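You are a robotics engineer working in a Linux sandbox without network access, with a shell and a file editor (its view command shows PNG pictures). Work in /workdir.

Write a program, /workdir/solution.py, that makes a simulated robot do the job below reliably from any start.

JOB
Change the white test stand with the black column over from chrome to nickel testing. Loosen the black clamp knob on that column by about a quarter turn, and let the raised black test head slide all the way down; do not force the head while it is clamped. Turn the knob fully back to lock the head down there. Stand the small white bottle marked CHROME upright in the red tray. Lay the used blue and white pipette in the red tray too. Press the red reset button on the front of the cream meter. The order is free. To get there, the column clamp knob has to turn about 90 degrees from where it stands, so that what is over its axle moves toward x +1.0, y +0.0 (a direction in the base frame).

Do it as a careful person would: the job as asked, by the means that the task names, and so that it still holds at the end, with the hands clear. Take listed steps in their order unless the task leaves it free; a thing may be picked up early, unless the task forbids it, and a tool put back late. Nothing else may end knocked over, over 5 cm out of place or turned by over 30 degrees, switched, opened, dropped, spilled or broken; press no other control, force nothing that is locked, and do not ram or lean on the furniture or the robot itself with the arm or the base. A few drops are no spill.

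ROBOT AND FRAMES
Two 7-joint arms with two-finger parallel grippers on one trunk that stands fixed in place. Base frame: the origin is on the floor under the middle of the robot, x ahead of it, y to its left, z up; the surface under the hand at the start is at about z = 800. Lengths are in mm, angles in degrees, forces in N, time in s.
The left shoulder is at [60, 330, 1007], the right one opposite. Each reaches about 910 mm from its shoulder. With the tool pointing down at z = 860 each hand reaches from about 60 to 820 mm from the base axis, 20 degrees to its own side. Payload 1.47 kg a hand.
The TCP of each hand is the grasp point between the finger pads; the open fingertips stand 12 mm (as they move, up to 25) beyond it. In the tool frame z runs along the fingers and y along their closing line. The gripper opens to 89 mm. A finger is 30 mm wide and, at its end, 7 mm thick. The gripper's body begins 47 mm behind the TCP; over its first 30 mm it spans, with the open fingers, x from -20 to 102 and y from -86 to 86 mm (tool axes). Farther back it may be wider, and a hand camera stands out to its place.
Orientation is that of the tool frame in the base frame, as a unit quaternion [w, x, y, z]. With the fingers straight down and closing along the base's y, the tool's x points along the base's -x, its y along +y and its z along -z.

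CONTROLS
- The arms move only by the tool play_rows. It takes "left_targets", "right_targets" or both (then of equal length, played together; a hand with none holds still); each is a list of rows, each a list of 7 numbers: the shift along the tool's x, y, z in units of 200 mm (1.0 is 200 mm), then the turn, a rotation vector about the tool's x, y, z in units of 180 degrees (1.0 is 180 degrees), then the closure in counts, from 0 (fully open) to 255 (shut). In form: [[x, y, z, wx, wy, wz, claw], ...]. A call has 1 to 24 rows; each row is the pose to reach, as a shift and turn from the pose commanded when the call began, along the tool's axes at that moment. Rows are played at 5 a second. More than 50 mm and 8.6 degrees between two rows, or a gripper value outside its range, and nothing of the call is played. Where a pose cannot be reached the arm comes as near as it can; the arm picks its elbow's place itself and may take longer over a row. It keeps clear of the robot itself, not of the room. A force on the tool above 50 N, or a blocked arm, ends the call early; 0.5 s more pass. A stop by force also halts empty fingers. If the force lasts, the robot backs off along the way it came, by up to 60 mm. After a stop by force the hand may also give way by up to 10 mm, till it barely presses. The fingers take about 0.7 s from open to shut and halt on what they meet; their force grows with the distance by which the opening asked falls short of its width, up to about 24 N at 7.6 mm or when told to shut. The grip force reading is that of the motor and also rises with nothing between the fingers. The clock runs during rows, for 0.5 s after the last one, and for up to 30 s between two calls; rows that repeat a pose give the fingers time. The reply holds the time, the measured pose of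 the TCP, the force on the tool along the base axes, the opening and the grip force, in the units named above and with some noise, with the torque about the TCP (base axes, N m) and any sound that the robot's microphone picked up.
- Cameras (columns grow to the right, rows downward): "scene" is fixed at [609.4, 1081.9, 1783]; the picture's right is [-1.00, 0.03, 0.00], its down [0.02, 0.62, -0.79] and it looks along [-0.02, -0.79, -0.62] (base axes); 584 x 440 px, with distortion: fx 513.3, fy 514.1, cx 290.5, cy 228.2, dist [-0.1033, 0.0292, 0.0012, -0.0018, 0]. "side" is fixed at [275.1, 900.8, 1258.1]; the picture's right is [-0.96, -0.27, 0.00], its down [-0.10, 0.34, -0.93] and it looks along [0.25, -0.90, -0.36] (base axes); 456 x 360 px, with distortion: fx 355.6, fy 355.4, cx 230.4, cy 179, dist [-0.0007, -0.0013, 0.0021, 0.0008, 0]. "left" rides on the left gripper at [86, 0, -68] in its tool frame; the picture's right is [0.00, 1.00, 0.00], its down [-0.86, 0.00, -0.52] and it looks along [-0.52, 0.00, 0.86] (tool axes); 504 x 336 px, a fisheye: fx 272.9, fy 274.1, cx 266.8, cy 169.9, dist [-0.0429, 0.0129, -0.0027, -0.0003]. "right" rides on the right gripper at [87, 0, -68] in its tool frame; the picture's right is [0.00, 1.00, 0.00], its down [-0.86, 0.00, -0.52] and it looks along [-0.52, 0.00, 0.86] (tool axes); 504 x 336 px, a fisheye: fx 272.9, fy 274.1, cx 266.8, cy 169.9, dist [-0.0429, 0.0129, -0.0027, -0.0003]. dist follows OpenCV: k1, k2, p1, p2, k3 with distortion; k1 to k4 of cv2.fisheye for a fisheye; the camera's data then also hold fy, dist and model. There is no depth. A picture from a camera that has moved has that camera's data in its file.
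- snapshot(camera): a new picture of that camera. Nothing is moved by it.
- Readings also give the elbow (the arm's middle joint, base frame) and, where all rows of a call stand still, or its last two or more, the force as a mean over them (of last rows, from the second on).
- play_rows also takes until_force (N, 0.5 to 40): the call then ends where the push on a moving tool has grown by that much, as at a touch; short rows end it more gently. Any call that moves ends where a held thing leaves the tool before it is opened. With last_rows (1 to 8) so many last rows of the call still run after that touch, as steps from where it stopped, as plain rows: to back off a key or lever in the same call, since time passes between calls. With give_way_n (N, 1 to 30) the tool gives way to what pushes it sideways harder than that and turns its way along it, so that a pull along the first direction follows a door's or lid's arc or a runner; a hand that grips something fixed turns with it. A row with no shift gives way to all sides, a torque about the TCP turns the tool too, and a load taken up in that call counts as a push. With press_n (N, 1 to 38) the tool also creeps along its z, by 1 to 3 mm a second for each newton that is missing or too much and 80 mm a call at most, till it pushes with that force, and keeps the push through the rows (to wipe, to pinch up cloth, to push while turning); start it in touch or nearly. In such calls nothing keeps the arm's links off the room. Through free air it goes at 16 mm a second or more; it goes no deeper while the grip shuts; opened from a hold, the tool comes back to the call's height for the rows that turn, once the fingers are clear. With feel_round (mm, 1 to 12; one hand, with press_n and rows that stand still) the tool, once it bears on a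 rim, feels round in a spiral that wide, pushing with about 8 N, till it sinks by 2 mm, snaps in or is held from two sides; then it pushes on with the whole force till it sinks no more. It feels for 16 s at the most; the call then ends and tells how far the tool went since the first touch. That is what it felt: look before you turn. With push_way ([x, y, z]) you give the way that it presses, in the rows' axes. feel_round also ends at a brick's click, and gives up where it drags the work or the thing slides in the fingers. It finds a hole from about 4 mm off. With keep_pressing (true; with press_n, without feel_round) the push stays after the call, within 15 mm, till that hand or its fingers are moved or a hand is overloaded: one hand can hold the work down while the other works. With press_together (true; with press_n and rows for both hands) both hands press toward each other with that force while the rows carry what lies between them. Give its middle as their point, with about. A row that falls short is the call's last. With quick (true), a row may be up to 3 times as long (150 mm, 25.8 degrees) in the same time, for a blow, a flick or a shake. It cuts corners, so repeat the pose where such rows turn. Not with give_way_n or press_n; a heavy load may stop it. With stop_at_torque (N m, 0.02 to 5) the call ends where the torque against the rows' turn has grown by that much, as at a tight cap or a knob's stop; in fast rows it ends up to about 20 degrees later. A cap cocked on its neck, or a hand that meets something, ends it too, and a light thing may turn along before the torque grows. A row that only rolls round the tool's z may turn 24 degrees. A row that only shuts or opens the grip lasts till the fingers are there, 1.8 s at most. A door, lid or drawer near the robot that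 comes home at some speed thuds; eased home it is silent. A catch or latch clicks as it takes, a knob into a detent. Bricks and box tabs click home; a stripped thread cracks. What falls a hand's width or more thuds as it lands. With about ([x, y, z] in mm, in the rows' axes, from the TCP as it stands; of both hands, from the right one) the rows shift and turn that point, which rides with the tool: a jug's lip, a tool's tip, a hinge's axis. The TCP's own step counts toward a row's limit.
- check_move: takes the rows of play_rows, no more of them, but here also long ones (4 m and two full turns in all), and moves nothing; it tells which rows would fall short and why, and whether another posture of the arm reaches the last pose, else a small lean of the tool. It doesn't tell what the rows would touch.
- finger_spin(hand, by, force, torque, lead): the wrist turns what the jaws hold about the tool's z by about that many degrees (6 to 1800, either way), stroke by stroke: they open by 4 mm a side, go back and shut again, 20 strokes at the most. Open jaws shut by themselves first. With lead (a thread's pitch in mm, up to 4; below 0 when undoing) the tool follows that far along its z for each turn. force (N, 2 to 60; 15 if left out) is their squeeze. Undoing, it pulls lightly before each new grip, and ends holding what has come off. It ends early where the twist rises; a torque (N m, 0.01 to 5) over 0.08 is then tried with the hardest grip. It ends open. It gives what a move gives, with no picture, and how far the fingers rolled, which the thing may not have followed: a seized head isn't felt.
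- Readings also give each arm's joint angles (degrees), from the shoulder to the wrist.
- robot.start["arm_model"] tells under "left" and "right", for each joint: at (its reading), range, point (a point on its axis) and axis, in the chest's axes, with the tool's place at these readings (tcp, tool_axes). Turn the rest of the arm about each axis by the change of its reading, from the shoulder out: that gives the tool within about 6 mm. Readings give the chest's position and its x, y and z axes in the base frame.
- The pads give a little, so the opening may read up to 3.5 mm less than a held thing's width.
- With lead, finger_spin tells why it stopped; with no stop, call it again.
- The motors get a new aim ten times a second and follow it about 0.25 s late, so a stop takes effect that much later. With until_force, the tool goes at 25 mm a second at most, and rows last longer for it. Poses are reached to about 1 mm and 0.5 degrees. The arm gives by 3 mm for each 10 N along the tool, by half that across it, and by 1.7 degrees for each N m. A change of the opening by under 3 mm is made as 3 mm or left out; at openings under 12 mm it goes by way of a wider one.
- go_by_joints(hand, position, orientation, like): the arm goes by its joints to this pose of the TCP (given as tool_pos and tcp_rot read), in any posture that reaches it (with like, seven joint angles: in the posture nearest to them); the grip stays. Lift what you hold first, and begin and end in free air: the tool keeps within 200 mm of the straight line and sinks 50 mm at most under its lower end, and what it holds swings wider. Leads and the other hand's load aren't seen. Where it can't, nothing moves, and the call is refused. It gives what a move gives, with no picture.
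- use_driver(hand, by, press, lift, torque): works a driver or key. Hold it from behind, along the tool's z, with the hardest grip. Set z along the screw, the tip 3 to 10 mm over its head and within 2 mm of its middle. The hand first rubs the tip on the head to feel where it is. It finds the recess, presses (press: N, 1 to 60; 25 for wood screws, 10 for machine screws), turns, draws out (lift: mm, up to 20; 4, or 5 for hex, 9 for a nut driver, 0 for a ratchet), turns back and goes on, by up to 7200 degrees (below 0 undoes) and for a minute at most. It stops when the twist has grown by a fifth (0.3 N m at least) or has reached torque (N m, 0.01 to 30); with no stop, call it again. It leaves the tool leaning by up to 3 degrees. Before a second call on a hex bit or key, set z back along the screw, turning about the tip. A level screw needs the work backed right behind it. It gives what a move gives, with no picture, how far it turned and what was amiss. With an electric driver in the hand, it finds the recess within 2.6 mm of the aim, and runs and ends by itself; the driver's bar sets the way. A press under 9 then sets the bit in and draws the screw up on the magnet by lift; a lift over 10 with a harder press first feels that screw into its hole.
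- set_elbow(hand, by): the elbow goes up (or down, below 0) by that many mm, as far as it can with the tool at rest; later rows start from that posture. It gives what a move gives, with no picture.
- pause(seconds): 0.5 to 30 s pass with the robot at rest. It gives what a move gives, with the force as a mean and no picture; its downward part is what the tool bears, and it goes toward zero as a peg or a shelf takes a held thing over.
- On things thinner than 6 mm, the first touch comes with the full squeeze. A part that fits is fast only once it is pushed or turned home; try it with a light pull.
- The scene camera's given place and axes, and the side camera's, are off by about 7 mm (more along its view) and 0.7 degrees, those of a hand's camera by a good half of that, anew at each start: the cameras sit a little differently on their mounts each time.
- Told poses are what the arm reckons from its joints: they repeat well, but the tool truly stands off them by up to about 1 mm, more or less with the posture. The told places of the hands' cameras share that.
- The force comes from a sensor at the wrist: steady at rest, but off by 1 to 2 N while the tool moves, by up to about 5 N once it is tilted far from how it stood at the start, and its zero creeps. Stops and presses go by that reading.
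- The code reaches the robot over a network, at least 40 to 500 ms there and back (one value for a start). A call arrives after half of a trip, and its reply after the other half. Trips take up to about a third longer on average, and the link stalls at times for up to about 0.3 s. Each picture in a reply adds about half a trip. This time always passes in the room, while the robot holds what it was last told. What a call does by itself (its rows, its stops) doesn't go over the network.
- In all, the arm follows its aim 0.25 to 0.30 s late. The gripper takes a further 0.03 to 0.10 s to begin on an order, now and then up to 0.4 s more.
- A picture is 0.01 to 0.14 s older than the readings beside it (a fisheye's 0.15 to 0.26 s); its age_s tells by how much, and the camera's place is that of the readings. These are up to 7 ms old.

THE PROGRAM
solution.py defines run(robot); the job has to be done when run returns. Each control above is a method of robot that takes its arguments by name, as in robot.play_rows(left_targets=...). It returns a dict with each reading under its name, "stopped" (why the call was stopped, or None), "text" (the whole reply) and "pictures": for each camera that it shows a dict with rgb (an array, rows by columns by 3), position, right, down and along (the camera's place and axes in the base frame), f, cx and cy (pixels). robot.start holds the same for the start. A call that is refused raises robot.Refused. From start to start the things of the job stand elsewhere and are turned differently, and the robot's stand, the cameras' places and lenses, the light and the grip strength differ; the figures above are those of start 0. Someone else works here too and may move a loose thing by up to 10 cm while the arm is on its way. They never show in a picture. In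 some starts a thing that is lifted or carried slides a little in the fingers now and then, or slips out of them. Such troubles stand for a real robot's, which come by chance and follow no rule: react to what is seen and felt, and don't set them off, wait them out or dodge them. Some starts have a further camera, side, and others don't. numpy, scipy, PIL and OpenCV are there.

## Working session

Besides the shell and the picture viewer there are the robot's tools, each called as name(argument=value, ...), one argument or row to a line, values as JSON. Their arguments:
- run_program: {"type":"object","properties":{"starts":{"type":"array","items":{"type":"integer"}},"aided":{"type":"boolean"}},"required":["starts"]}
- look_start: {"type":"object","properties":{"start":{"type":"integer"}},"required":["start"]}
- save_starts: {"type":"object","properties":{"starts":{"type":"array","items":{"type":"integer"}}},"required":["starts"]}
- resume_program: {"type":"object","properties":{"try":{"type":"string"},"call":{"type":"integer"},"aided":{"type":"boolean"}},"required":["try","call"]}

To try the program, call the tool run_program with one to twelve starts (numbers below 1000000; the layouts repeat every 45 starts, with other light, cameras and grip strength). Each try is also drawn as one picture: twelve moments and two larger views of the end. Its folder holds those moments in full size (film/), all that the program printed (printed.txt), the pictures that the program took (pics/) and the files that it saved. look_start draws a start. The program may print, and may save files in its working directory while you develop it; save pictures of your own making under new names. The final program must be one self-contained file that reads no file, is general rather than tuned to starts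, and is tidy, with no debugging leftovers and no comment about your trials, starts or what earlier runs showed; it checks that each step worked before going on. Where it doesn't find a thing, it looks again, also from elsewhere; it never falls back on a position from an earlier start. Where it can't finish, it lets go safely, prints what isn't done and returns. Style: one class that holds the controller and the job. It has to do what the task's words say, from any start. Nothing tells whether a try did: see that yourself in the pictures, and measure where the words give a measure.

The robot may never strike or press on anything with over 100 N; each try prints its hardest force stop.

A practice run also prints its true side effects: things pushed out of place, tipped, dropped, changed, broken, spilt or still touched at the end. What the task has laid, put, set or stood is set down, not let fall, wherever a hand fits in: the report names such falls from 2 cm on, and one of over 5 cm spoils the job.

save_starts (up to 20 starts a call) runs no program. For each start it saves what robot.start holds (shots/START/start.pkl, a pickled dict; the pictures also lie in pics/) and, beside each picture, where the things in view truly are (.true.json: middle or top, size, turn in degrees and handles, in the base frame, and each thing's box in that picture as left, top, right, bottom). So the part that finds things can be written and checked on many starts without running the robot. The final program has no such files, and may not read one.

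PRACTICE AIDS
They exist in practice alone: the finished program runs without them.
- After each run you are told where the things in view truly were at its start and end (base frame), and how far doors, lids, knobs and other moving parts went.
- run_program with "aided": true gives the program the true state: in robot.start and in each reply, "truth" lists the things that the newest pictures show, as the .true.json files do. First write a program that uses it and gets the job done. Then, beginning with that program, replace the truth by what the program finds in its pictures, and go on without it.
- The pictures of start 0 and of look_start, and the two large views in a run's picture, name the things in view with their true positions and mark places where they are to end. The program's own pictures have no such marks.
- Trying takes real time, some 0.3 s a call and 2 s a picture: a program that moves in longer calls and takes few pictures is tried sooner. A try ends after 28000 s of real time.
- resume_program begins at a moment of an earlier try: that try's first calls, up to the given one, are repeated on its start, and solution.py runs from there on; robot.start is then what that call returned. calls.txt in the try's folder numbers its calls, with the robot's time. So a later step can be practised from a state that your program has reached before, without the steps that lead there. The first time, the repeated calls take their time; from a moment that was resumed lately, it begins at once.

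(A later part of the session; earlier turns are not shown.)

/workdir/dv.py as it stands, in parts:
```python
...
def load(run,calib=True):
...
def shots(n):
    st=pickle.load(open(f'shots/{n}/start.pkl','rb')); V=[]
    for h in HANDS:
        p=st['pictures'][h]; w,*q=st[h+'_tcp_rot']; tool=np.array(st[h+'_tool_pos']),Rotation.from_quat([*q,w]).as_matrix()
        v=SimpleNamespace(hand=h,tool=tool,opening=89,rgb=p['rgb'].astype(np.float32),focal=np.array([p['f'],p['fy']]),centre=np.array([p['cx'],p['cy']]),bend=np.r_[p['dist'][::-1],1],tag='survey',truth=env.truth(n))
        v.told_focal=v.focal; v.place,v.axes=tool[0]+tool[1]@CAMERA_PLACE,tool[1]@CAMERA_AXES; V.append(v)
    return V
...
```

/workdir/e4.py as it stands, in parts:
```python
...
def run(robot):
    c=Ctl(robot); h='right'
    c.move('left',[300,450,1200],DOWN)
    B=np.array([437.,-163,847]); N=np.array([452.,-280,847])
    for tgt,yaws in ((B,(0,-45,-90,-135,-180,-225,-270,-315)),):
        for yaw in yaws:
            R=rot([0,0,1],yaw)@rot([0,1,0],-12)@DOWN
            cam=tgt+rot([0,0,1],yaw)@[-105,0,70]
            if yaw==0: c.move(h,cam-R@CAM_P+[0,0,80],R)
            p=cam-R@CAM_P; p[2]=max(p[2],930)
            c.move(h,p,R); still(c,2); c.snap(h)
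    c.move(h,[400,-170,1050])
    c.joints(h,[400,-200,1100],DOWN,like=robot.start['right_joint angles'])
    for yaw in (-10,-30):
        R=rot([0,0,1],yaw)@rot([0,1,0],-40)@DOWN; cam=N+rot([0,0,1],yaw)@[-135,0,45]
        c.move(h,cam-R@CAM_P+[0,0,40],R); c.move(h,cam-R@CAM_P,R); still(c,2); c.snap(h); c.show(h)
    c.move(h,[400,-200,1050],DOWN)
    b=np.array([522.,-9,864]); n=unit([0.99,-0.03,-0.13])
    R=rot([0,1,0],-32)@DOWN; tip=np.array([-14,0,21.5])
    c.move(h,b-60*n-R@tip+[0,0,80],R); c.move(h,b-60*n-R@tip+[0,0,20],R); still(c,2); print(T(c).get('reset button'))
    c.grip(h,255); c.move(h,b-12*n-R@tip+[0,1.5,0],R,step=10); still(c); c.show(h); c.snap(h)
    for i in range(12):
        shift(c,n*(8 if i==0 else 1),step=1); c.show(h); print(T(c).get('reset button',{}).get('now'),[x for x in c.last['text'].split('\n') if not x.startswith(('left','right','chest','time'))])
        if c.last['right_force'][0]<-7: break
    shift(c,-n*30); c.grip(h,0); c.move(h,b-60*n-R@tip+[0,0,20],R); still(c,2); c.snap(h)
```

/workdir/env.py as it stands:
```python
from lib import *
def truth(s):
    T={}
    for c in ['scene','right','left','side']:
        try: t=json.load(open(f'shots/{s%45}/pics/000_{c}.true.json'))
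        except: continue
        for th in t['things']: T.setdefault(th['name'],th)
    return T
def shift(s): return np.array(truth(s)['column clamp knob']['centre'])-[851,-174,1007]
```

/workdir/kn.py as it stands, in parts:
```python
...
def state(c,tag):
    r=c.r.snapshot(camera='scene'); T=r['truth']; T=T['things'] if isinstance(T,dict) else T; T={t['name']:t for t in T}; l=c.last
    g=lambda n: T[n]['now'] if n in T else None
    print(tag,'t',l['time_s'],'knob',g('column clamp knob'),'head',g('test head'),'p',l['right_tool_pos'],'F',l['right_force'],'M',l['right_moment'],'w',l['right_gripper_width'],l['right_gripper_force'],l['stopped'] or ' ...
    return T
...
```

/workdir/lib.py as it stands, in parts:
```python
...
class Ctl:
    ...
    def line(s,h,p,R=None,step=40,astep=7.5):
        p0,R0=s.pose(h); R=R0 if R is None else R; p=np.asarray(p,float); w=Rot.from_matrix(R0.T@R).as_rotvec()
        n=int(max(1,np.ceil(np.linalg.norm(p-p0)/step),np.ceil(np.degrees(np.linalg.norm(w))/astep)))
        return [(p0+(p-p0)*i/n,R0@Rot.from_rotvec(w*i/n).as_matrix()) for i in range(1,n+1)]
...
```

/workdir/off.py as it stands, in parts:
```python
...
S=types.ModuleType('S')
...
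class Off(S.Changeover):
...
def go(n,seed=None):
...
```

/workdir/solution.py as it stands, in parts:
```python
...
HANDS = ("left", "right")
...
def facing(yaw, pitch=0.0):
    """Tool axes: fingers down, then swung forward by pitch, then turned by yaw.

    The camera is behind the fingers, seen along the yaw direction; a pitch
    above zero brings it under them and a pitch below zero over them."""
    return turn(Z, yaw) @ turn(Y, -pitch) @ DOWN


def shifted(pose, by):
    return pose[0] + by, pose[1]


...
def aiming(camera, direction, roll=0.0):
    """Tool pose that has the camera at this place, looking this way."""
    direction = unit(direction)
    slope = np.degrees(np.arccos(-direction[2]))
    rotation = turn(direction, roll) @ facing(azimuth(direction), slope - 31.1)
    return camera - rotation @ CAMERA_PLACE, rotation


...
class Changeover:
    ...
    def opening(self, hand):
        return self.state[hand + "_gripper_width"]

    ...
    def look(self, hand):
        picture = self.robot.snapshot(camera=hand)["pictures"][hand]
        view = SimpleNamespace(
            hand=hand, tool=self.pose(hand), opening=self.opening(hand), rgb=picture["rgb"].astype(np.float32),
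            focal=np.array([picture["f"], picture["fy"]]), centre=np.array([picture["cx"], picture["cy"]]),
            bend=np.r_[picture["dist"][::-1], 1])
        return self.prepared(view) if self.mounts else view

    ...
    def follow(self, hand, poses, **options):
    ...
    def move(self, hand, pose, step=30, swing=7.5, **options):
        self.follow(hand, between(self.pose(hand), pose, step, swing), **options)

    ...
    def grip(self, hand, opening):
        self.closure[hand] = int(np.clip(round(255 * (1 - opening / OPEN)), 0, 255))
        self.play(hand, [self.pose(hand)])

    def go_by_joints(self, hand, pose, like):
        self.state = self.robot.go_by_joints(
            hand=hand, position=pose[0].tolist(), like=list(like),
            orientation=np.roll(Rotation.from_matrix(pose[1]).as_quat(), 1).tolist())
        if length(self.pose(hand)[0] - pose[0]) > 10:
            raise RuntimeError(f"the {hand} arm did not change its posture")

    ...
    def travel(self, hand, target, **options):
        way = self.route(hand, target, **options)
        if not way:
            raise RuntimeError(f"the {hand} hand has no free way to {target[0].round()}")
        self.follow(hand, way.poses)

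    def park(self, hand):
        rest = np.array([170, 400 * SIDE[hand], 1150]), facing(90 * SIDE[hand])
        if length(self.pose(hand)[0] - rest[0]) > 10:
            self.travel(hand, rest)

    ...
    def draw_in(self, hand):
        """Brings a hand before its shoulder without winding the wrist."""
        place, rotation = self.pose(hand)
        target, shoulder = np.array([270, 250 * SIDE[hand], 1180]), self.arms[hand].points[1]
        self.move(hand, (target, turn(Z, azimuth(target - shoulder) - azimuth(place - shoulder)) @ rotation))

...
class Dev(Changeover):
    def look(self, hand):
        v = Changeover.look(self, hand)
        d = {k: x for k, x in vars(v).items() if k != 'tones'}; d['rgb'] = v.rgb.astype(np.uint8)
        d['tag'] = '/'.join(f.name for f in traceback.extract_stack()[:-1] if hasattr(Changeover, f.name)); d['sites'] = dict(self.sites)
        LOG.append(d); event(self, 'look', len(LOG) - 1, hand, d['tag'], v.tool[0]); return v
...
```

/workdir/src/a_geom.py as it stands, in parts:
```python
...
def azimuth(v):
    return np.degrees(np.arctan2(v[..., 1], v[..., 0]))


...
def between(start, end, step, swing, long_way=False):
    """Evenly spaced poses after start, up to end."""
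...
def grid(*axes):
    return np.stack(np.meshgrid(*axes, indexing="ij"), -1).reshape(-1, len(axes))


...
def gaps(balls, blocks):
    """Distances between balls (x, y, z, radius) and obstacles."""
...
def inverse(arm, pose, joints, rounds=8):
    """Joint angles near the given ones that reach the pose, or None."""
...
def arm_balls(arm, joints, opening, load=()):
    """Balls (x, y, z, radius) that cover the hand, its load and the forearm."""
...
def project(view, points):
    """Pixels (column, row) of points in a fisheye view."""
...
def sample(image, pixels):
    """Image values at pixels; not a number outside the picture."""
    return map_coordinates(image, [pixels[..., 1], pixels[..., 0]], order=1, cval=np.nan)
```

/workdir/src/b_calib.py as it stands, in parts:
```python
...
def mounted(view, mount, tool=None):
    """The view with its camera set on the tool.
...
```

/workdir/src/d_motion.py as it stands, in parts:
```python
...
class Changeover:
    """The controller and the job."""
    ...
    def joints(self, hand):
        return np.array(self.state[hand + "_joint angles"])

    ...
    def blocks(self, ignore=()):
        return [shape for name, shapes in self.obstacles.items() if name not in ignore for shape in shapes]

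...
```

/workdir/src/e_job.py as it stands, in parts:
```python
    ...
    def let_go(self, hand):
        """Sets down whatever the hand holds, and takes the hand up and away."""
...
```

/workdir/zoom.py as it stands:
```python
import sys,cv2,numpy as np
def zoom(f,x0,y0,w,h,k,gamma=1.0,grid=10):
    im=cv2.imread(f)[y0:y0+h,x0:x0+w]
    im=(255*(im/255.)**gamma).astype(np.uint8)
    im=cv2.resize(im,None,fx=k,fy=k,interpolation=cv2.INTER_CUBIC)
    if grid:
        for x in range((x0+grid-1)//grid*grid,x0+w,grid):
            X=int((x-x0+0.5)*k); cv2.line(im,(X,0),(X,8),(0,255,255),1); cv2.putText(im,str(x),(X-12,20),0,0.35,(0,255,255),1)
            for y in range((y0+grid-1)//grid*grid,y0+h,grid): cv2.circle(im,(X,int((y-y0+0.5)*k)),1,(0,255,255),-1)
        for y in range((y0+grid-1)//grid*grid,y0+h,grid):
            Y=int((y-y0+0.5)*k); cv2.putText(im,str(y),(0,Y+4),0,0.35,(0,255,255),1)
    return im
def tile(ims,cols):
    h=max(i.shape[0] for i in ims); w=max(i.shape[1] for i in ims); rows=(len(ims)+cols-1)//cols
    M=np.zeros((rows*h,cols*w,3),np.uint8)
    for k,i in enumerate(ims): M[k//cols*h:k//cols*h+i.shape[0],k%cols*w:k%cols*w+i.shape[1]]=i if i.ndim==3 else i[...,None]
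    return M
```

```bash
cd /workdir && sed -i "s|^for f in sorted(glob.glob('src/\[a-e\]\*.py')): exec.*|exec(compile(''.join(open(f).read() for f in sorted(glob.glob('src/[a-e]*.py'))),'solution.py','exec'),S.__dict__)|" off.py && export OMP_NUM_THREADS=1 OPENBLAS_NUM_THREADS=1; time python3 off.py
```

```text
0 L L b:r0 rows 546 looks 19 4s Could not lay the pipette in the tray yet: the left hand cannot come over a place for the pipette | Could not press the reset button yet: the right hand has no free way to [ 170. -400. 1150.] | Giving up: the right hand has no free way to [ 170. -400. 1150.] | Not done: lay the pipette in the tray; press the reset button; lower the test head and lock it
1 p:l0 L b:r0 btn:r rows 778 looks 21 9s 
2 p:l0 L b:r0 btn:r rows 766 looks 21 9s 
3 p:l0 L b:r0 btn:r rows 757 looks 21 14s 
4 p:l0 L b:r40 btn:r rows 758 looks 21 3s 
5 p:l0 L L b:l0 btn:r rows 799 looks 22 6s 
6 p:l0 L b:r30 btn:r rows 753 looks 21 2s 
7 p:l0 L b:r30 btn:r rows 769 looks 21 2s 
8 p:l0 L b:r40 btn:r rows 763 looks 21 1s 
9 p:l0 L L b:r0 btn:r rows 885 looks 22 5s 
10 p:l0 L L b:l0 btn:r rows 798 looks 22 3s 
11 p:l0 L b:r0 btn:r rows 764 looks 21 1s 
12 p:l0 L L b:r0 btn:r rows 779 looks 22 4s 
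13 p:l0 L L b:r0 btn:r rows 827 looks 22 5s 
14 L b:r0 btn:r rows 1388 looks 46 10s Could not lay the pipette in the tray yet: the left hand cannot come over a place for the pipette | Could not lay the pipette in the tray yet: the left hand cannot come over a place for the pipette | Could not lay the pipette in the tray yet: the left hand cannot come over a place for the pipette | Could not lay the pipette in the tray yet: the left hand cannot come over a place for the pipette | 
15 p:l0 L L b:r0 btn:r rows 790 looks 22 4s 
16 p:l0 L L b:r0 btn:r rows 820 looks 22 1s 
17 p:l0 L L b:r0 btn:r rows 800 looks 22 5s 
18 p:l0 L b:r15 btn:r rows 760 looks 21 5s 
19 p:l0 L b:r0 btn:r rows 743 looks 21 1s 
20 p:l0 L b:l0 btn:r rows 846 looks 21 3s Giving up: the right hand has no free way to [ 170. -400. 1150.]
21 p:l0 L L b:l0 btn:r rows 817 looks 22 3s 
22 p:l0 L L b:l0 btn:r rows 848 looks 22 1s 
23 p:l0 L b:r15 btn:r rows 749 looks 21 1s 
24 p:l0 L L b:l15 btn:r rows 877 looks 22 5s Giving up: the right hand has no free way to [ 170. -400. 1150.]
25 p:l0 L b:r0 btn:r rows 781 looks 21 9s 
26 p:l0 L b:r0 btn:r rows 752 looks 21 9s 
27 p:l0 L b:r0 btn:r rows 768 looks 21 10s 
28 p:l0 L b:r0 rows 444 looks 12 11s Could not stand the chrome bottle in the tray yet: the right hand cannot come over a place for the bottle | Giving up: the right hand has no free way to [ 170. -400. 1150.] | Not done: stand the chrome bottle in the tray; press the reset button; lower the test head and lock it
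29 p:l0 L b:r0 btn:r rows 756 looks 21 5s 
30 p:l0 L L b:l15 btn:r rows 840 looks 22 2s 
31 p:l0 L b:r0 btn:r rows 768 looks 21 4s 
32 p:l0 L b:r0 btn:r rows 803 looks 21 7s 
33 p:l0 L b:r15 btn:r rows 761 looks 21 2s 
34 p:l0 L b:r0 btn:r rows 763 looks 21 6s 
35 p:l0 L btn:r rows 1434 looks 46 22s Could not stand the chrome bottle in the tray yet: the right hand cannot come over a place for the bottle | Could not stand the chrome bottle in the tray yet: the right hand cannot come over a place for the bottle | Could not stand the chrome bottle in the tray yet: the right hand cannot come over a place for the bottle | Could not stand the chrome bottle in the tray yet: the right hand cannot com
36 L b:r0 btn:r rows 1326 looks 46 9s Could not lay the pipette in the tray yet: the left hand cannot come over a place for the pipette | Could not lay the pipette in the tray yet: the left hand cannot come over a place for the pipette | Could not lay the pipette in the tray yet: the left hand cannot come over a place for the pipette | Could not lay the pipette in the tray yet: the left hand cannot come over a place for the pipette | 
37 p:l0 L b:l15 btn:r rows 777 looks 21 3s 
38 p:l0 L L b:l0 btn:r rows 827 looks 22 1s 
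39 p:l0 L b:r0 btn:r rows 744 looks 21 8s 
40 p:l0 L b:l0 btn:r rows 766 looks 21 2s 
41 p:l0 L b:r15 btn:r rows 853 looks 21 7s 
42 p:l0 L L b:l15 btn:r rows 854 looks 22 4s 
43 p:l0 L b:r15 rows 405 looks 12 3s Could not stand the chrome bottle in the tray yet: the right hand cannot come over a place for the bottle | Giving up: the right hand has no free way to [ 170. -400. 1150.] | Not done: stand the chrome bottle in the tray; press the reset button; lower the test head and lock it
44 p:l0 L L b:l0 btn:r rows 834 looks 22 3s 
real	2m3.544s
user	3m50.834s
sys	0m0.148s
```

```bash
cd /workdir && cat > why.py <<'E'
from off import *
import collections
why=collections.Counter()
def explain(c,hand,targets,after=None,opening=89,load=(),ignore=(),enough=0):
    arm=c.arms[hand]; q=after.joints if after else c.joints(hand); pose=after.poses[-1] if after else c.pose(hand)
    names=[n for n,s in c.obstacles.items() if n not in ignore for _ in s]; B=np.array(c.blocks(ignore))
    need=np.minimum(enough,S.gaps(S.arm_balls(arm,q,opening,load),B)-1)
    for k,t in enumerate(targets):
        for p in S.between(pose,t,30,7.5):
            q2=S.inverse(arm,p,q)
            if q2 is None: return f'leg{k} IK at {p[0]} q{q}'
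            q=q2; g=S.gaps(S.arm_balls(arm,q,opening,load),B)
            if (g<need).any(): i,j=np.unravel_index((g-need).argmin(),g.shape); return f'leg{k} ball{i} {names[j]} at {p[0]} q{q}'
        pose=t
    return 'other'
real=S.Changeover.plan; log=[]
def plan(s,hand,targets,after=None,*a,**k):
    r=real(s,hand,targets,after,*a,**k)
    log.append((hand,targets[-1][0],S.azimuth(-targets[-1][1][:,0]),len(targets),'ok %.0f'%r.room if r else explain(s,hand,targets,after,*a,**k)))
    return r
S.Changeover.plan=plan
class Stop(BaseException): pass
def letgo(s,h):
    if s.out and s.out[-1].startswith('btn') and len(sys.argv)>3: return S.Changeover.let_go(s,h)
    raise Stop
Off.let_go=letgo
try: print(go(int(sys.argv[1])))
except Stop: pass
for l in log[-int(sys.argv[2]):]: print(l[0][0],l[1],'%d'%l[2],*l[3:])
E
export OMP_NUM_THREADS=1 OPENBLAS_NUM_THREADS=1; for a in "0 6" "14 8" "28 14" "43 14" "20 14 x" "35 20"; do echo == $a; python3 why.py $a | cut -c1-170; done
```

```text
== 0 6
r [ 442. -340. 1097.] 180 3 ok 73
r [ 170. -400. 1150.] -90 3 ok 52
l [551.  35. 915.] 89 3 ok 26
l [551.  35. 824.] 89 1 leg0 ball3 meter at [551.  35. 847.] q[ 18.  28.  15. 101.  -9.  52. -54.]
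l [551.  35. 915.] -91 3 ok 26
l [551.  35. 824.] -91 1 leg0 ball10 meter at [551.  35. 847.] q[-102.  -44.  121.   99.   42.   63.   94.]
== 14 8
r [ 330  -50 1180] 0 3 ok 92
r [ 442.  -60. 1097.] 180 3 ok 73
r [ 442. -340. 1097.] 180 3 ok 73
r [ 170. -400. 1150.] -90 3 ok 52
l [361.  52. 915.] 179 3 ok 28
l [361.  52. 824.] 179 1 leg0 ball3 tray at [361.  52. 824.] q[-16.   5.  59. 140.  -7.  37.  47.]
l [361.  52. 915.] -1 3 ok 28
l [361.  52. 824.] -1 1 leg0 ball10 tray at [361.  52. 824.] q[  62.    3.  -20.  140.    1.   37. -139.]
== 28 14
r [417. 151. 944.] 39 4 leg1 ball17 stand at [ 594. -343. 1025.] q[ 125.  -21. -115.   93.  -20.   78.   -2.]
r [417. 151. 944.] 39 4 leg0 IK at [ 705. -434. 1080.] q[ 157.  -53. -132.   32.  -37.  104.  -19.]
r [417. 151. 944.] 60 3 leg1 ball3 stand at [ 666. -354.  941.] q[ 141.  -39. -127.   82.  -31.   74.   15.]
r [417. 151. 944.] 60 3 leg1 ball3 stand at [ 666. -354. 1000.] q[ 143.  -37. -127.   74.  -29.   83.   13.]
r [417. 151. 944.] 60 3 leg0 IK at [ 705. -434. 1080.] q[ 157.  -53. -132.   32.  -37.  104.  -19.]
r [417. 151. 944.] 60 4 leg1 ball36 robot at [ 369. -157. 1073.] q[ 133.   48. -131.  121.   35.   95.  107.]
r [417. 151. 944.] 60 4 leg1 ball36 robot at [ 369. -157. 1076.] q[ 133.   48. -131.  120.   35.   95.  107.]
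r [417. 151. 944.] 60 4 leg0 IK at [ 705. -434. 1080.] q[ 157.  -53. -132.   32.  -37.  104.  -19.]
r [417. 151. 944.] 60 4 leg1 ball17 stand at [ 621. -365.  973.] q[ 127.  -32. -116.   92.  -30.   75.  -21.]
r [417. 151. 944.] 60 4 leg1 ball17 stand at [ 616. -361. 1020.] q[ 127.  -29. -115.   87.  -26.   81.  -24.]
r [417. 151. 944.] 60 4 leg0 IK at [ 705. -434. 1080.] q[ 157.  -53. -132.   32.  -37.  104.  -19.]
r [417. 151. 944.] 60 4 leg1 ball17 stand at [ 580. -331.  989.] q[ 121.  -19. -113.  102.  -19.   71.    0.]
r [417. 151. 944.] 60 4 leg1 ball17 stand at [ 594. -343. 1025.] q[ 125.  -21. -115.   93.  -20.   78.   -2.]
r [417. 151. 944.] 60 4 leg0 IK at [ 705. -434. 1080.] q[ 157.  -53. -132.   32.  -37.  104.  -19.]
== 43 14
r [336. 332. 944.] -160 4 leg1 ball17 stand at [ 610. -327. 1005.] q[  38.   25.  -55.   88.   34.   84. -115.]
r [336. 332. 944.] -160 4 leg2 IK at [ 338.  304. 1080.] q[ 76.  38. -15.  49.  -0.  86.  48.]
r [346. 333. 944.] -160 3 leg1 ball17 stand at [ 618. -323.  940.] q[  36.   29.  -52.   94.   38.   76. -122.]
r [346. 333. 944.] -160 3 leg1 ball17 stand at [ 618. -323. 1000.] q[  36.   27.  -53.   87.   35.   84. -118.]
r [346. 333. 944.] -160 3 leg1 ball7 stand at [ 595. -268. 1080.] q[  46.   19.  -56.   84.   30.   88. -102.]
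r [346. 333. 944.] -160 4 leg1 ball17 stand at [ 612. -329.  949.] q[  37.   28.  -53.   95.   37.   76. -120.]
r [346. 333. 944.] -160 4 leg1 ball17 stand at [ 610. -327. 1005.] q[  37.   25.  -55.   89.   34.   83. -117.]
r [346. 333. 944.] -160 4 leg2 IK at [ 347.  304. 1080.] q[ 68.  35.   0.  53. -11.  82.  49.]
r [346. 333. 944.] -160 4 leg1 ball17 stand at [ 612. -329.  949.] q[  37.   28.  -53.   94.   36.   77. -124.]
r [346. 333. 944.] -160 4 leg1 ball17 stand at [ 610. -327. 1005.] q[  37.   26.  -54.   87.   33.   85. -120.]
r [346. 333. 944.] -160 4 leg1 ball9 stand at [ 555. -259. 1080.] q[  56.    8.  -58.   93.   18.   85. -101.]
r [346. 333. 944.] -160 4 leg1 ball17 stand at [ 612. -329.  949.] q[  38.   28.  -54.   95.   37.   77. -119.]
r [346. 333. 944.] -160 4 leg1 ball17 stand at [ 610. -327. 1005.] q[  38.   25.  -55.   88.   34.   84. -115.]
r [346. 333. 944.] -160 4 leg2 IK at [ 347.  304. 1080.] q[ 75.  39. -15.  46.   0.  87.  48.]
== 20 14 x
20 p:l0 L b:l0 btn:r rows 846 looks 21 3s Giving up: the right hand has no free way to [ 170. -400. 1150.]
r [528.  94. 871.] -1 1 ok 17
r [ 400 -200 1120] -90 3 ok 34
r [ 170. -400. 1150.] -90 3 leg1 IK at [ 254. -327. 1139.] q[ 153.   51. -165.  126.   12.  103. -104.]
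r [ 170. -400. 1150.] -90 3 leg1 IK at [ 254. -327. 1139.] q[ 153.   51. -165.  126.   12.  103. -104.]
r [ 170. -400. 1150.] -90 3 leg1 IK at [ 254. -327. 1139.] q[ 153.   51. -165.  126.   12.  103. -104.]
r [ 170. -400. 1150.] -90 4 leg2 IK at [ 260. -350. 1115.] q[ 151.   51. -166.  132.   11.   98. -109.]
r [ 170. -400. 1150.] -90 4 leg2 IK at [ 260. -350. 1115.] q[ 151.   51. -166.  132.   11.   98. -109.]
r [ 170. -400. 1150.] -90 4 leg2 IK at [ 260. -350. 1115.] q[ 151.   51. -166.  132.   11.   98. -109.]
r [ 170. -400. 1150.] -90 4 leg2 IK at [ 260. -350. 1115.] q[ 151.   51. -166.  132.   11.   98. -109.]
r [ 170. -400. 1150.] -90 4 leg2 IK at [ 260. -350. 1115.] q[ 151.   51. -166.  132.   11.   98. -109.]
r [ 170. -400. 1150.] -90 4 leg2 IK at [ 260. -350. 1115.] q[ 151.   51. -166.  132.   11.   98. -109.]
r [ 170. -400. 1150.] -90 4 leg2 IK at [ 253. -354. 1118.] q[ 143.   55. -164.  132.   13.  101.  -67.]
r [ 170. -400. 1150.] -90 4 leg2 IK at [ 253. -354. 1118.] q[ 143.   55. -164.  132.   13.  101.  -67.]
r [ 170. -400. 1150.] -90 4 leg2 IK at [ 253. -354. 1118.] q[ 143.   55. -164.  132.   13.  101.  -67.]
== 35 20
r [ 455. -478.  940.] -40 4 leg2 ball19 stand at [ 376. -449. 1080.] q[  79.  -73.  -46.  118.  -50.  117. -106.]
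r [ 455. -478.  940.] -40 4 leg2 ball19 stand at [ 368. -446. 1057.] q[  77.  -76.  -46.  124.  -51.  115. -105.]
r [ 455. -478.  940.] -40 4 leg2 ball19 stand at [ 395. -456. 1046.] q[ 68. -62. -53. 123. -46. 102. -87.]
r [ 455. -478.  940.] -40 4 leg2 ball19 stand at [ 395. -456. 1080.] q[ 69. -60. -51. 117. -44. 105. -87.]
r [ 455. -478.  940.] -40 4 leg2 ball19 stand at [ 395. -456. 1020.] q[ 67. -64. -55. 126. -48.  99. -86.]
r [ 455. -478.  940.] -40 4 leg2 ball13 stand at [ 411. -462. 1034.] q[ 50. -40. -53. 124. -31.  84. -73.]
r [ 455. -478.  940.] -40 4 leg2 ball13 stand at [ 411. -462. 1080.] q[ 51. -39. -50. 117. -29.  91. -74.]
r [ 455. -478.  940.] -40 4 leg2 ball13 stand at [ 411. -462.  999.] q[ 50. -40. -56. 129. -33.  79. -72.]
r [ 455. -478.  940.] -19 3 leg1 ball19 stand at [ 336. -446. 1062.] q[ 71. -76. -43. 127. -47. 116. -97.]
r [ 455. -478.  940.] -19 3 leg1 ball19 stand at [ 351. -450. 1105.] q[  75.  -71.  -42.  117.  -46.  119. -102.]
r [ 455. -478.  940.] -19 3 leg1 ball19 stand at [ 323. -442. 1037.] q[ 68. -80. -43. 133. -48. 114. -93.]
r [ 455. -478.  940.] -19 4 leg1 ball19 stand at [ 350. -439. 1080.] q[  83.  -80.  -41.  121.  -50.  123. -119.]
r [ 455. -478.  940.] -19 4 leg1 ball19 stand at [ 350. -439. 1080.] q[  83.  -80.  -41.  121.  -50.  123. -119.]
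r [ 455. -478.  940.] -19 4 leg1 ball19 stand at [ 350. -439. 1080.] q[  83.  -80.  -41.  121.  -50.  123. -119.]
r [ 455. -478.  940.] -19 4 leg2 ball19 stand at [ 392. -455. 1048.] q[ 69. -64. -52. 123. -47. 103. -92.]
r [ 455. -478.  940.] -19 4 leg2 ball19 stand at [ 392. -455. 1080.] q[ 70. -62. -50. 117. -45. 107. -93.]
r [ 455. -478.  940.] -19 4 leg2 ball19 stand at [ 392. -455. 1024.] q[ 68. -66. -54. 126. -49. 101. -91.]
r [ 455. -478.  940.] -19 4 leg2 ball6 stand at [ 412. -462. 1033.] q[ 54. -43. -55. 124. -34.  86. -84.]
r [ 455. -478.  940.] -19 4 leg2 ball6 stand at [ 412. -462. 1080.] q[ 55. -42. -52. 116. -31.  92. -85.]
r [ 455. -478.  940.] -19 4 leg2 ball6 stand at [ 412. -462.  997.] q[ 53. -43. -57. 129. -36.  80. -83.]
```

```bash
cd /workdir && ls runs/005_start0 runs/005_start0/pics | head -70; cat e2.py | head -60; cat armview.py
```

```text
runs/005_start0:
cal.pkl
calls.txt
film
film.png
pics
printed.txt
solution.py

runs/005_start0/pics:
000_left.json
000_left.png
000_right.json
000_right.png
000_scene.json
000_scene.png
000_side.json
000_side.png
005_right.json
005_right.png
008_right.json
008_right.png
012_right.json
012_right.png
016_right.json
016_right.png
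019_right.json
019_right.png
023_right.json
023_right.png
027_right.json
027_right.png
030_right.json
030_right.png
034_right.json
034_right.png
037_right.json
037_right.png
041_right.json
041_right.png
045_right.json
045_right.png
050_right.json
050_right.png
053_right.json
053_right.png
057_right.json
057_right.png
060_right.json
060_right.png
064_right.json
064_right.png
070_left.json
070_left.png
073_left.json
073_left.png
077_left.json
077_left.png
080_left.json
080_left.png
084_left.json
084_left.png
087_left.json
087_left.png
091_left.json
091_left.png
095_left.json
095_left.png
098_left.json
098_left.png
def run(robot):
    c=Ctl(robot); out=[]
    for h,o,sg in (('right','left',1),('left','right',-1)):
        c.move(o,[250,sg*420,1200],DOWN)
        T=np.array([560,0,850.])
        for yaw,tilt,d in [(0,0,330),(0,20,260),(25,10,280),(50,0,300),(70,-10,280),(25,-10,260),(-25,15,260),(-50,0,300),(-75,-10,280),(-100,-5,300),(-50,20,300),(0,-15,260)]:
            R=rot([0,0,1],yaw)@rot([0,1,0],-tilt)@DOWN
            a=R@CAM_R[:,2]; cam=T-a*d; p=cam-R@CAM_P; p[2]=max(p[2],1030)
            c.move(h,p,R); c.play(h,[c.pose(h)]*2); r=robot.snapshot(camera=h)
            out.append((h,c.pose(h),r['pictures'][h]))
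        c.move(h,[400,0,1150],DOWN)
        for cl in (60,120,180,255,0):
            c.grip(h,cl); c.play(h,[c.pose(h)]*2); c.show(h); r=robot.snapshot(camera=h); out.append((h+'_claw%d'%cl,c.pose(h),r['pictures'][h]))
    pickle.dump(out,open('cal.pkl','wb'))
from lib import *
from zoom import tile
def caps(A,q):
    P,R,pt,ax=A.fk(q); W=pt[5]; z=R[:,2]; F=P-150*z
    return P,R,pt,ax
ims=[]
for s,cn in ((3,'scene'),(7,'scene'),(0,'side'),(4,'scene')):
    st=pickle.load(open(f'shots/{s}/start.pkl','rb')); c=Cam(st['pictures'][cn]); k=2.5
    im=cv2.resize(c.rgb[:,:,::-1].copy(),None,fx=k,fy=k,interpolation=cv2.INTER_CUBIC)
    def L(a,b,col):
        u=((c.project(np.array([a,b]))+.5)*k).astype(int); cv2.line(im,tuple(u[0]),tuple(u[1]),col,1,cv2.LINE_AA); cv2.circle(im,tuple(u[1]),2,col,-1)
    for h in ('left','right'):
        A=Arm(st,h); P,R,pt,ax=A.fk(A.at); sg=1
        ch=[pt[1],pt[2],pt[3],pt[4]-np.sign(ax[4]@(pt[4]-pt[3]))*ax[4]*342.5,pt[4],P-247*R[:,2],pt[6],P]
        for a,b in zip(ch,ch[1:]): L(a,b,(0,0,255))
        for i in (1,3,5): L(pt[i],pt[i]+100*ax[i],(255,0,0))
        for d in (47,100,150,200): L(P-d*R[:,2],P-d*R[:,2]-50*R[:,0],(0,160,0)); L(P-d*R[:,2],P-d*R[:,2]+50*R[:,0],(0,160,0))
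    u=c.project(np.array([250,0,1300.])); x0=int(np.clip(u[0]*k-400,0,im.shape[1]-800)); ims.append(im[:600,x0:x0+800])
cv2.imwrite('v/a.png',tile(ims,2))
```

```bash
cd /workdir && cat > x_grip.py <<'E'


import pickle
np.set_printoptions(precision=1, suppress=True, linewidth=200)
def run(robot):
    c = Changeover(robot); V = []
    for h in HANDS: c.draw_in(h)
    c.park('left')
    for like in ([20, -10, 0, 90, 0, 100, -60],):
        c.go_by_joints('right', (np.array([380, -200, 1120.]), facing(-90)), like); print(c.joints('right'), c.state['time_s'])
    for tgt in (((700, -430, 1000), -150), ((400, -430, 1000), -150), ((400, 200, 1000), -120), ((380, -200, 1120), -90), ((170, -400, 1150), -90), ((380, -200, 1120), -90), ((400, -100, 1150), -270)):
        way = c.plan('right', [(np.array(tgt[0], float), facing(tgt[1]))], ignore=c.obstacles)
        if way: c.follow('right', way.poses); print(tgt, way.joints, c.joints('right'))
    c.go_by_joints('right', (np.array([400, -100, 1150.]), facing(90)), [20, -10, 0, 90, 0, 100, 100]); print(c.joints('right'))
    c.move('left', (np.array([330, 330, 1200.]), facing(-60)))
    c.move('left', aiming(np.array([400, 110, 1195.]), -Y))
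    for w in (89, 70, 50, 34, 20):
        c.grip('right', w); v = c.look('left'); v.other = c.pose('right'); v.w = c.opening('right'); V.append(v)
    pickle.dump(V, open('grip.pkl', 'wb'))
E
cat src/[a-d]*.py x_grip.py > solution.py
```

```text
(no output)
```

run_program(
  starts=[0],
  aided=true,
)

```text
start 0: the program ran to its end; ended at 61 s after 25 calls; force stops 0; side effects: none; picture: runs/011_start0/film.png
truly, at the start (base frame, mm): column clamp knob middle [851.0, -174.0, 1007.0], turned to 0.0 degrees (shut 0.0, open 180.0); test head middle [770.0, -237.0, 1019.0], slid to 90.0 (shut 0.0, open 100.0); chrome electrolyte bottle middle [533.0, -157.0, 847.0], turned 48.0 degrees; reject tray top [485.0, 281.0, 804.0], turned 95.0 degrees; pipette middle [550.0, -11.0, 810.0], turned 89.0 degrees; bottle cap middle [533.0, -157.0, 888.0], turned 48.0 degrees; bottle cap middle [552.0, -280.0, 888.0], turned -123.0 degrees; nickel electrolyte bottle middle [552.0, -280.0, 847.0], turned -123.0 degrees; balance knob middle [624.0, -33.0, 865.0], turned to 0.0 degrees (shut -120.0, open 120.0); test cell middle [713.0, -254.0, 971.0], slid to -2.0 (shut -2.0, open 4.0); end point knob middle [625.0, 31.0, 863.0], turned to 0.0 degrees (shut -60.0, open 60.0); right tilt foot middle [627.0, -43.0, 819.0], turned to -0.0 degrees (shut 0.0, open 95.0)
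truly, at the end (base frame, mm): column clamp knob middle [851.0, -174.0, 1007.0], turned to 0.0 degrees (shut 0.0, open 180.0); test head middle [770.0, -237.0, 1019.0], slid to 90.0 (shut 0.0, open 100.0); chrome electrolyte bottle middle [533.0, -157.0, 847.0], turned 48.0 degrees; reject tray top [485.0, 281.0, 804.0], turned 95.0 degrees; pipette middle [550.0, -11.0, 810.0], turned 89.0 degrees; bottle cap middle [533.0, -157.0, 888.0], turned 48.0 degrees; bottle cap middle [552.0, -280.0, 888.0], turned -123.0 degrees; balance knob middle [624.0, -33.0, 865.0], turned to 0.0 degrees (shut -120.0, open 120.0); end point knob middle [625.0, 31.0, 863.0], turned to 0.0 degrees (shut -60.0, open 60.0); nickel electrolyte bottle middle [552.0, -280.0, 847.0], turned -123.0 degrees; test cell middle [713.0, -254.0, 971.0], slid to -2.0 (shut -2.0, open 4.0); list key middle [635.0, 63.0, 879.0], slid to -0.0 (shut 0.0, open 2.0); right tilt foot middle [627.0, -43.0, 819.0], turned to -0.0 degrees (shut 0.0, open 95.0); pipette plunger middle [551.0, 113.0, 811.0], slid to -0.0 (shut 0.0, open 15.0); spanner middle [682.0, -229.0, 856.0], turned -82.0 degrees; rubber pad middle [675.0, -238.0, 845.0], turned -90.0 degrees
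truly, parts that move: column clamp knob turns from 0 (shut) to 180 (open) degrees: 0 at the start, 0 to 0 on the way, 0 at the end; test head slides from 0 (shut) to 100 (open) mm: 90 at the start, 90 to 90 on the way, 90 at the end; balance knob turns from -120 (shut) to 120 (open) degrees: 0 at the start, 0 to 0 on the way, 0 at the end; test cell slides from -2 (shut) to 4 (open) mm: -2 at the start, -2 to -2 on the way, -2 at the end; end point knob turns from -60 (shut) to 60 (open) degrees: 0 at the start, 0 to 0 on the way, 0 at the end; right tilt foot turns from 0 (shut) to 95 (open) degrees: -0 at the start, -0 to -0 on the way, -0 at the end; handwheel turns from -1350 (shut) to 1560 (open) degrees: -0 at the start, -0 to -0 on the way, -0 at the end; anvil slides from -30 (shut) to 35 (open) mm: -0 at the start, -0 to -0 on the way, -0 at the end
[ 43.4 -25.5 -15.8 115.1  -6.8  89.8 -60.6] 10.5
((700, -430, 1000), -150) [ 10.   42.5 -35.5  56.7  23.1  86.9 -49.1] [  9.5  42.2 -34.5  56.6  22.7  86.6 -49. ]
((400, -430, 1000), -150) [ 26.2 -29.9 -35.7 133.9 -17.8  72.1 -30.1] [ 24.1 -29.5 -34.1 134.3 -16.8  71.3 -31.3]
((400, 200, 1000), -120) [56.4 32.8  1.4 66.3 -0.8 80.9 -2.3] [56.5 33.3  1.2 65.7 -0.7 81.3 -2.4]
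((380, -200, 1120), -90) [ 40.5 -25.6 -13.6 115.5  -5.8  89.4 -61.8] [ 41.2 -25.9 -14.2 115.9  -6.   89.1 -61.4]
((170, -400, 1150), -90) [ 32.3 -70.  -15.4 126.7 -17.  121.4 -72.2] [ 32.4 -69.8 -15.3 126.5 -17.  121.6 -72. ]
((380, -200, 1120), -90) [ 41.7 -25.7 -14.5 115.5  -6.2  89.5 -61.3] [ 40.6 -25.5 -13.6 115.5  -5.8  89.5 -61.5]
((400, -100, 1150), -270) [ 18.4 -11.4  13.5  98.5   2.6  92.5 121.6] [ 16.1 -11.5  15.3  98.5   3.1  92.5 121.2]
[ 16.1 -11.5  15.3  98.5   3.1  92.5 121.2]
```

```bash
cd /workdir && cat > t13.py <<'E'
from dv import *
V=pickle.load(open('runs/011_start0/grip.pkl','rb')); ims=[]
for v in V:
    v=mounted(v,np.zeros(7)); k=4; p,R=v.other
    ys,zs=np.arange(-110,110,1/2.5),np.arange(-190,40,1/2.5)
    g=grid([0],ys,zs); px=project(v,p+g@R.T)
    im=np.stack([np.nan_to_num(sample(v.rgb[:,:,c],px)) for c in (2,1,0)],-1).reshape(len(ys),len(zs),3).transpose(1,0,2)
    im=np.ascontiguousarray((255*(im/255)**.6).astype(np.uint8))
    for y in range(-100,101,20): cv2.line(im,(int((y+110)*2.5),0),(int((y+110)*2.5),im.shape[0]),(0,255,0) if y else (0,0,255),1)
    for z in range(-180,41,20): cv2.line(im,(0,int((z+190)*2.5)),(im.shape[1],int((z+190)*2.5)),(0,255,0) if z else (0,0,255),1)
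    cv2.putText(im,'%.0f'%v.w,(5,30),0,1,(0,0,255),2); ims.append(im[100:])
cv2.imwrite('v/a.png',tile(ims,3))
for n in (0,20,24,41,9,12,37):
    st=pickle.load(open(f'shots/{n}/start.pkl','rb')); print(n,st['left_joint angles'],st['right_joint angles'])
E
python3 t13.py
```

```text
0 [39.0, -13.6, 3.5, 79.9, 0.9, 113.7, -137.2] [62.6, -22.0, -22.6, 103.2, -8.3, 97.1, -139.5]
20 [78.8, -31.2, -30.4, 92.9, -16.6, 113.8, -134.8] [-53.0, -24.4, 9.8, 91.6, 4.3, 112.4, 137.5]
24 [54.0, -30.7, -18.1, 111.3, -9.4, 98.1, -142.8] [-49.7, -23.3, 7.6, 89.9, 3.3, 113.3, 138.5]
41 [75.3, -28.4, -29.6, 94.6, -14.5, 110.0, -136.4] [-46.9, -25.7, 2.7, 96.1, 1.2, 109.5, 135.9]
9 [31.6, -8.4, 13.0, 76.0, 2.0, 112.1, -134.8] [76.9, -29.1, -30.2, 93.5, -15.2, 111.3, -135.8]
12 [23.3, 2.9, 10.3, 80.7, -0.5, 96.4, -146.5] [69.0, -34.1, -25.4, 100.4, -14.8, 110.3, -137.7]
37 [82.3, -28.7, -42.4, 91.7, -20.1, 109.2, -143.2] [40.8, -15.7, 2.5, 86.4, 0.7, 109.2, -136.6]
```

View /workdir/v/a.png

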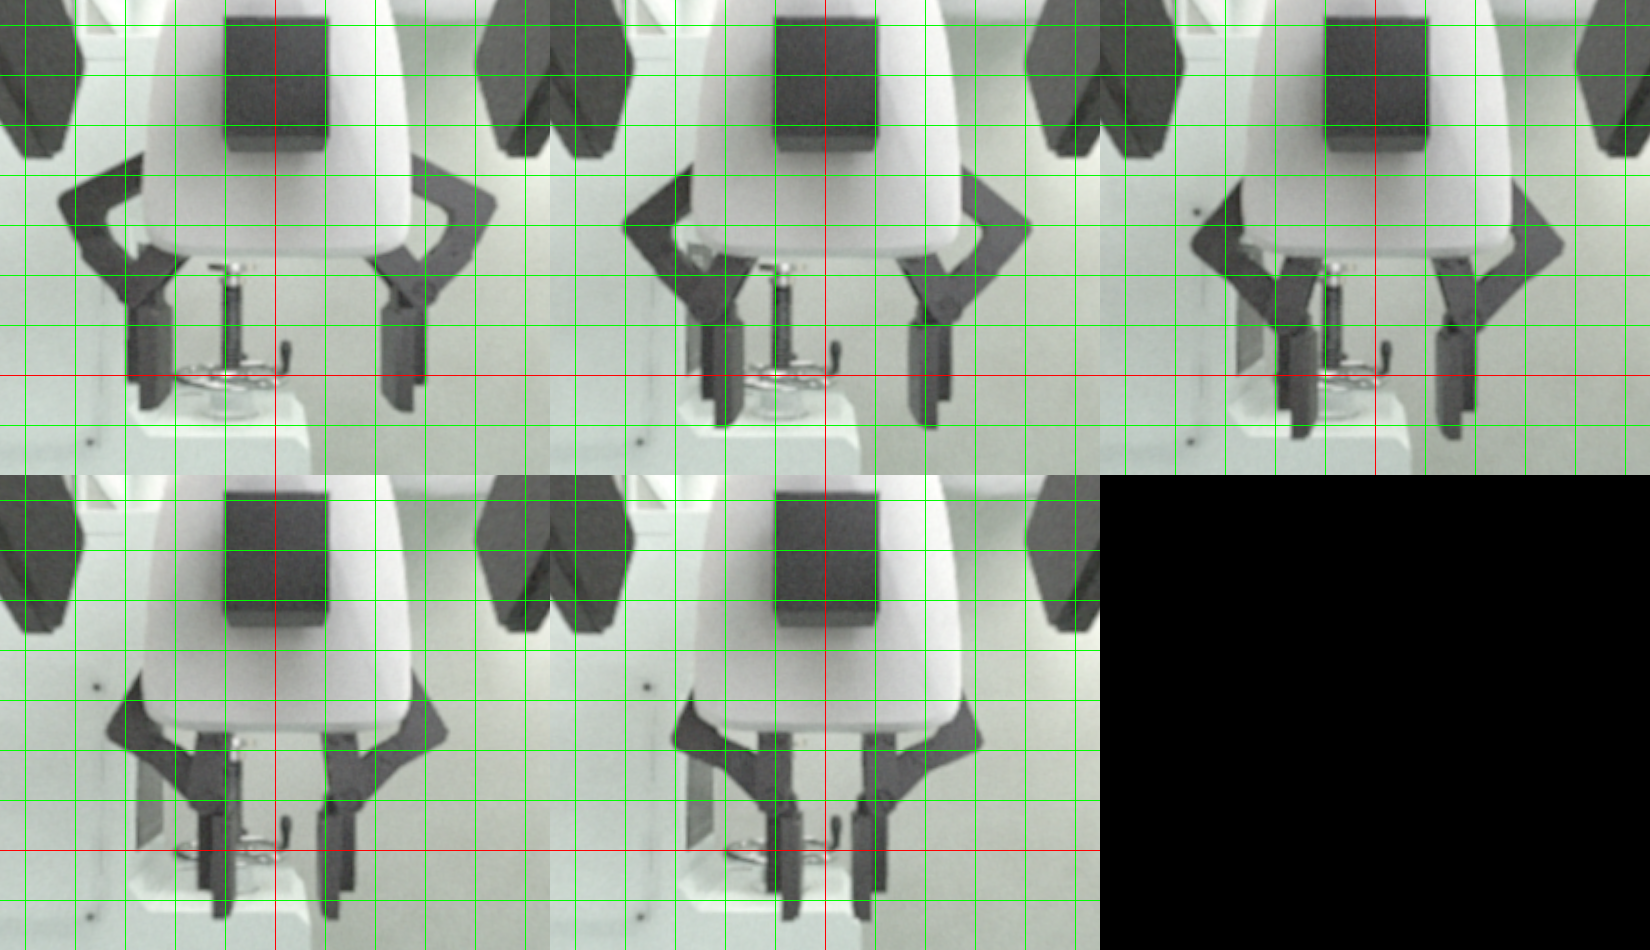

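```bash
cd /workdir && cat > x_grip.py <<'E'


np.set_printoptions(precision=1, suppress=True, linewidth=200)
def run(robot):
    c = Changeover(robot); h = 'right'
    for k in HANDS: c.draw_in(k)
    c.park('left')
    hub = np.array([400, -200, 1120.]), facing(-90)
    c.travel(h, hub)
    def show(t): print(t, c.joints(h), c.state['right_elbow'], c.pose(h)[0], c.state['time_s'], c.state['stopped'], c.state['text'].split('\n')[-1][:100])
    def el(b):
        try: c.state = robot.set_elbow(hand=h, by=b); show('elbow %d' % b)
        except robot.Refused as e: print(e)
    show('hub'); el(100); el(-40); el(100); el(100); el(-40)
    c.go_by_joints(h, hub, [20, -22, 0, 112, 0, 90, -68]); show('gbj')
    el(-60)
    c.go_by_joints(h, shifted(hub, 20 * Z), [20, -22, 0, 112, 0, 90, -68]); show('gbj')
    c.go_by_joints(h, hub, [140, -40, -90, 112, -40, 90, -68]); show('gbj')
    el(200)
    c.go_by_joints(h, hub, [20, -22, 0, 112, 0, 90, -68]); show('gbj')
E
cat src/[a-d]*.py x_grip.py > solution.py
```

```text
(no output)
```

run_program(
  starts=[20],
  aided=true,
)

```text
start 20: the program ran to its end; ended at 39 s after 16 calls; force stops 0; side effects: none; picture: runs/012_start20/film.png
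truly, at the start (base frame, mm): column clamp knob middle [801.0, -74.0, 1007.0], turned to 0.0 degrees (shut 0.0, open 180.0); test head middle [720.0, -136.0, 1019.0], slid to 90.0 (shut 0.0, open 100.0); chrome electrolyte bottle middle [328.0, -99.0, 847.0], turned -109.0 degrees; reject tray top [414.0, 398.0, 804.0], turned 99.0 degrees; pipette middle [465.0, 79.0, 810.0], turned -95.0 degrees; diamond indenter middle [428.0, -650.0, 1256.0], slid to -0.0 (shut 0.0, open 5.0); anvil middle [428.0, -650.0, 1129.0], slid to -0.0 (shut -30.0, open 35.0); handwheel middle [424.0, -650.0, 1009.0], turned to -0.0 degrees (shut -1350.0, open 1560.0)
truly, at the end (base frame, mm): column clamp knob middle [801.0, -74.0, 1007.0], turned to 0.0 degrees (shut 0.0, open 180.0); test head middle [720.0, -136.0, 1019.0], slid to 90.0 (shut 0.0, open 100.0); chrome electrolyte bottle middle [328.0, -99.0, 847.0], turned -109.0 degrees; reject tray top [414.0, 398.0, 804.0], turned 99.0 degrees; pipette middle [465.0, 79.0, 810.0], turned -95.0 degrees; reset button middle [574.0, 93.0, 860.0], slid to -0.0 (shut 0.0, open 2.0); bottle cap middle [502.0, -180.0, 888.0], turned -123.0 degrees; bottle cap middle [328.0, -99.0, 888.0], turned -109.0 degrees; nickel electrolyte bottle middle [502.0, -180.0, 847.0], turned -123.0 degrees; test cell middle [663.0, -154.0, 971.0], slid to -2.0 (shut -2.0, open 4.0); water beaker middle [490.0, -283.0, 831.0], turned -138.0 degrees; waste beaker middle [485.0, -346.0, 831.0], turned -140.0 degrees; pipette plunger middle [454.0, -45.0, 811.0], slid to -0.0 (shut 0.0, open 15.0); spanner middle [632.0, -129.0, 856.0], turned -82.0 degrees; rubber pad middle [625.0, -138.0, 845.0], turned -90.0 degrees; balance knob middle [574.0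, 67.0, 865.0], turned to 0.0 degrees (shut -120.0, open 120.0)
truly, parts that move: column clamp knob turns from 0 (shut) to 180 (open) degrees: 0 at the start, 0 to 0 on the way, 0 at the end; test head slides from 0 (shut) to 100 (open) mm: 90 at the start, 90 to 90 on the way, 90 at the end; diamond indenter slides from 0 (shut) to 5 (open) mm: -0 at the start, -0 to -0 on the way, -0 at the end; anvil slides from -30 (shut) to 35 (open) mm: -0 at the start, -0 to -0 on the way, -0 at the end; handwheel turns from -1350 (shut) to 1560 (open) degrees: -0 at the start, -0 to -0 on the way, -0 at the end; test cell slides from -2 (shut) to 4 (open) mm: -2 at the start, -2 to -2 on the way, -2 at the end; pipette plunger slides from 0 (shut) to 15 (open) mm: -0 at the start, -0 to -0 on the way, -0 at the end; balance knob turns from -120 (shut) to 120 (open) degrees: 0 at the start, 0 to 0 on the way, 0 at the end
hub [ 24.2 -21.   -2.4 112.6  -1.   88.4 -68. ] [10.0, -355.1, 1299.1] [ 400.2 -199.8 1120.5] 17.5 None chest axes: [[1.0, 0.0, 0.0], [0.0, 1.0, 0.0], [0.0, 0.0, 1.0]]
elbow 100 [ 24.2 -21.   -2.4 112.6  -1.   88.4 -68. ] [10.0, -355.1, 1299.1] [ 400.2 -199.9 1120.6] 18.6 None chest axes: [[1.0, 0.0, 0.0], [0.0, 1.0, 0.0], [0.0, 0.0, 1.0]]
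elbow -40 [ 91.8 -38.2 -46.9 110.9 -27.1  96.6 -41.4] [102.9, -482.0, 1259.3] [ 400.3 -199.8 1120.6] 20.8 None chest axes: [[1.0, 0.0001, 0.0], [-0.0001, 1.0, 0.0], [0.0, 0.0, 1.0]]
elbow 100 [ 51.8 -23.5 -23.4 112.5  -9.2  89.3 -59.7] [30.9, -400.1, 1294.8] [ 399.9 -199.8 1120.4] 22.5 None chest axes: [[1.0, 0.0, 0.0], [0.0, 1.0, 0.0], [0.0, 0.0, 1.0]]
elbow 100 [ 51.9 -23.6 -23.5 112.5  -9.2  89.3 -59.6] [30.9, -400.1, 1294.8] [ 399.8 -199.8 1120.6] 23.7 None chest axes: [[1.0, 0.0, 0.0], [0.0, 1.0, 0.0], [0.0, 0.0, 1.0]]
elbow -40 [ 91.2 -37.9 -46.6 111.  -26.7  96.4 -41.8] [101.1, -480.9, 1260.0] [ 400.  -199.8 1120.6] 25.4 None chest axes: [[1.0, 0.0001, -0.0001], [-0.0001, 1.0, 0.0001], [0.0001, -0.0001, 1.0]]
gbj [ 20.6 -21.1   0.4 112.8  -0.2  88.3 -69.1] [6.9, -350.0, 1299.0] [ 400.4 -200.1 1120. ] 27.9 None chest axes: [[1.0, 0.0, 0.0], [0.0, 1.0, 0.0], [0.0, 0.0, 1.0]]
elbow -60 [ -56.8  -43.3   48.9  110.5   31.4   99.5 -101.2] [-3.0, -161.1, 1243.9] [ 400.5 -199.9 1119.7] 30.2 None chest axes: [[1.0, 0.0001, 0.0], [-0.0001, 1.0, -0.0001], [0.0, 0.0001, 1.0]]
gbj [ 20.5 -20.3   0.3 108.8   0.2  91.4 -69.1] [11.0, -348.0, 1300.0] [ 400.1 -200.2 1139.6] 32.7 None chest axes: [[1.0, 0.0001, 0.0], [-0.0001, 1.0, 0.0], [0.0, 0.0, 1.0]]
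gbj [ 95.3 -40.8 -47.9 110.9 -29.4  98.  -39. ] [114.0, -490.1, 1252.1] [ 399.9 -199.9 1119.4] 35.2 None chest axes: [[1.0, 0.0001, 0.0], [-0.0001, 1.0, -0.0001], [0.0, 0.0001, 1.0]]
elbow 200 [ 42.  -22.3 -16.1 112.8  -6.2  88.6 -62.6] [22.0, -384.1, 1297.1] [ 399.8 -199.6 1119.5] 37.2 None chest axes: [[1.0, 0.0, 0.0], [0.0, 1.0, 0.0], [0.0, 0.0, 1.0]]
gbj [ 20.7 -21.2   0.2 112.9  -0.1  88.2 -68.9] [5.9, -349.9, 1299.0] [ 400.2 -200.4 1119.7] 38.6 None chest axes: [[1.0, 0.0, 0.0], [0.0, 1.0, 0.0], [0.0, 0.0, 1.0]]
```

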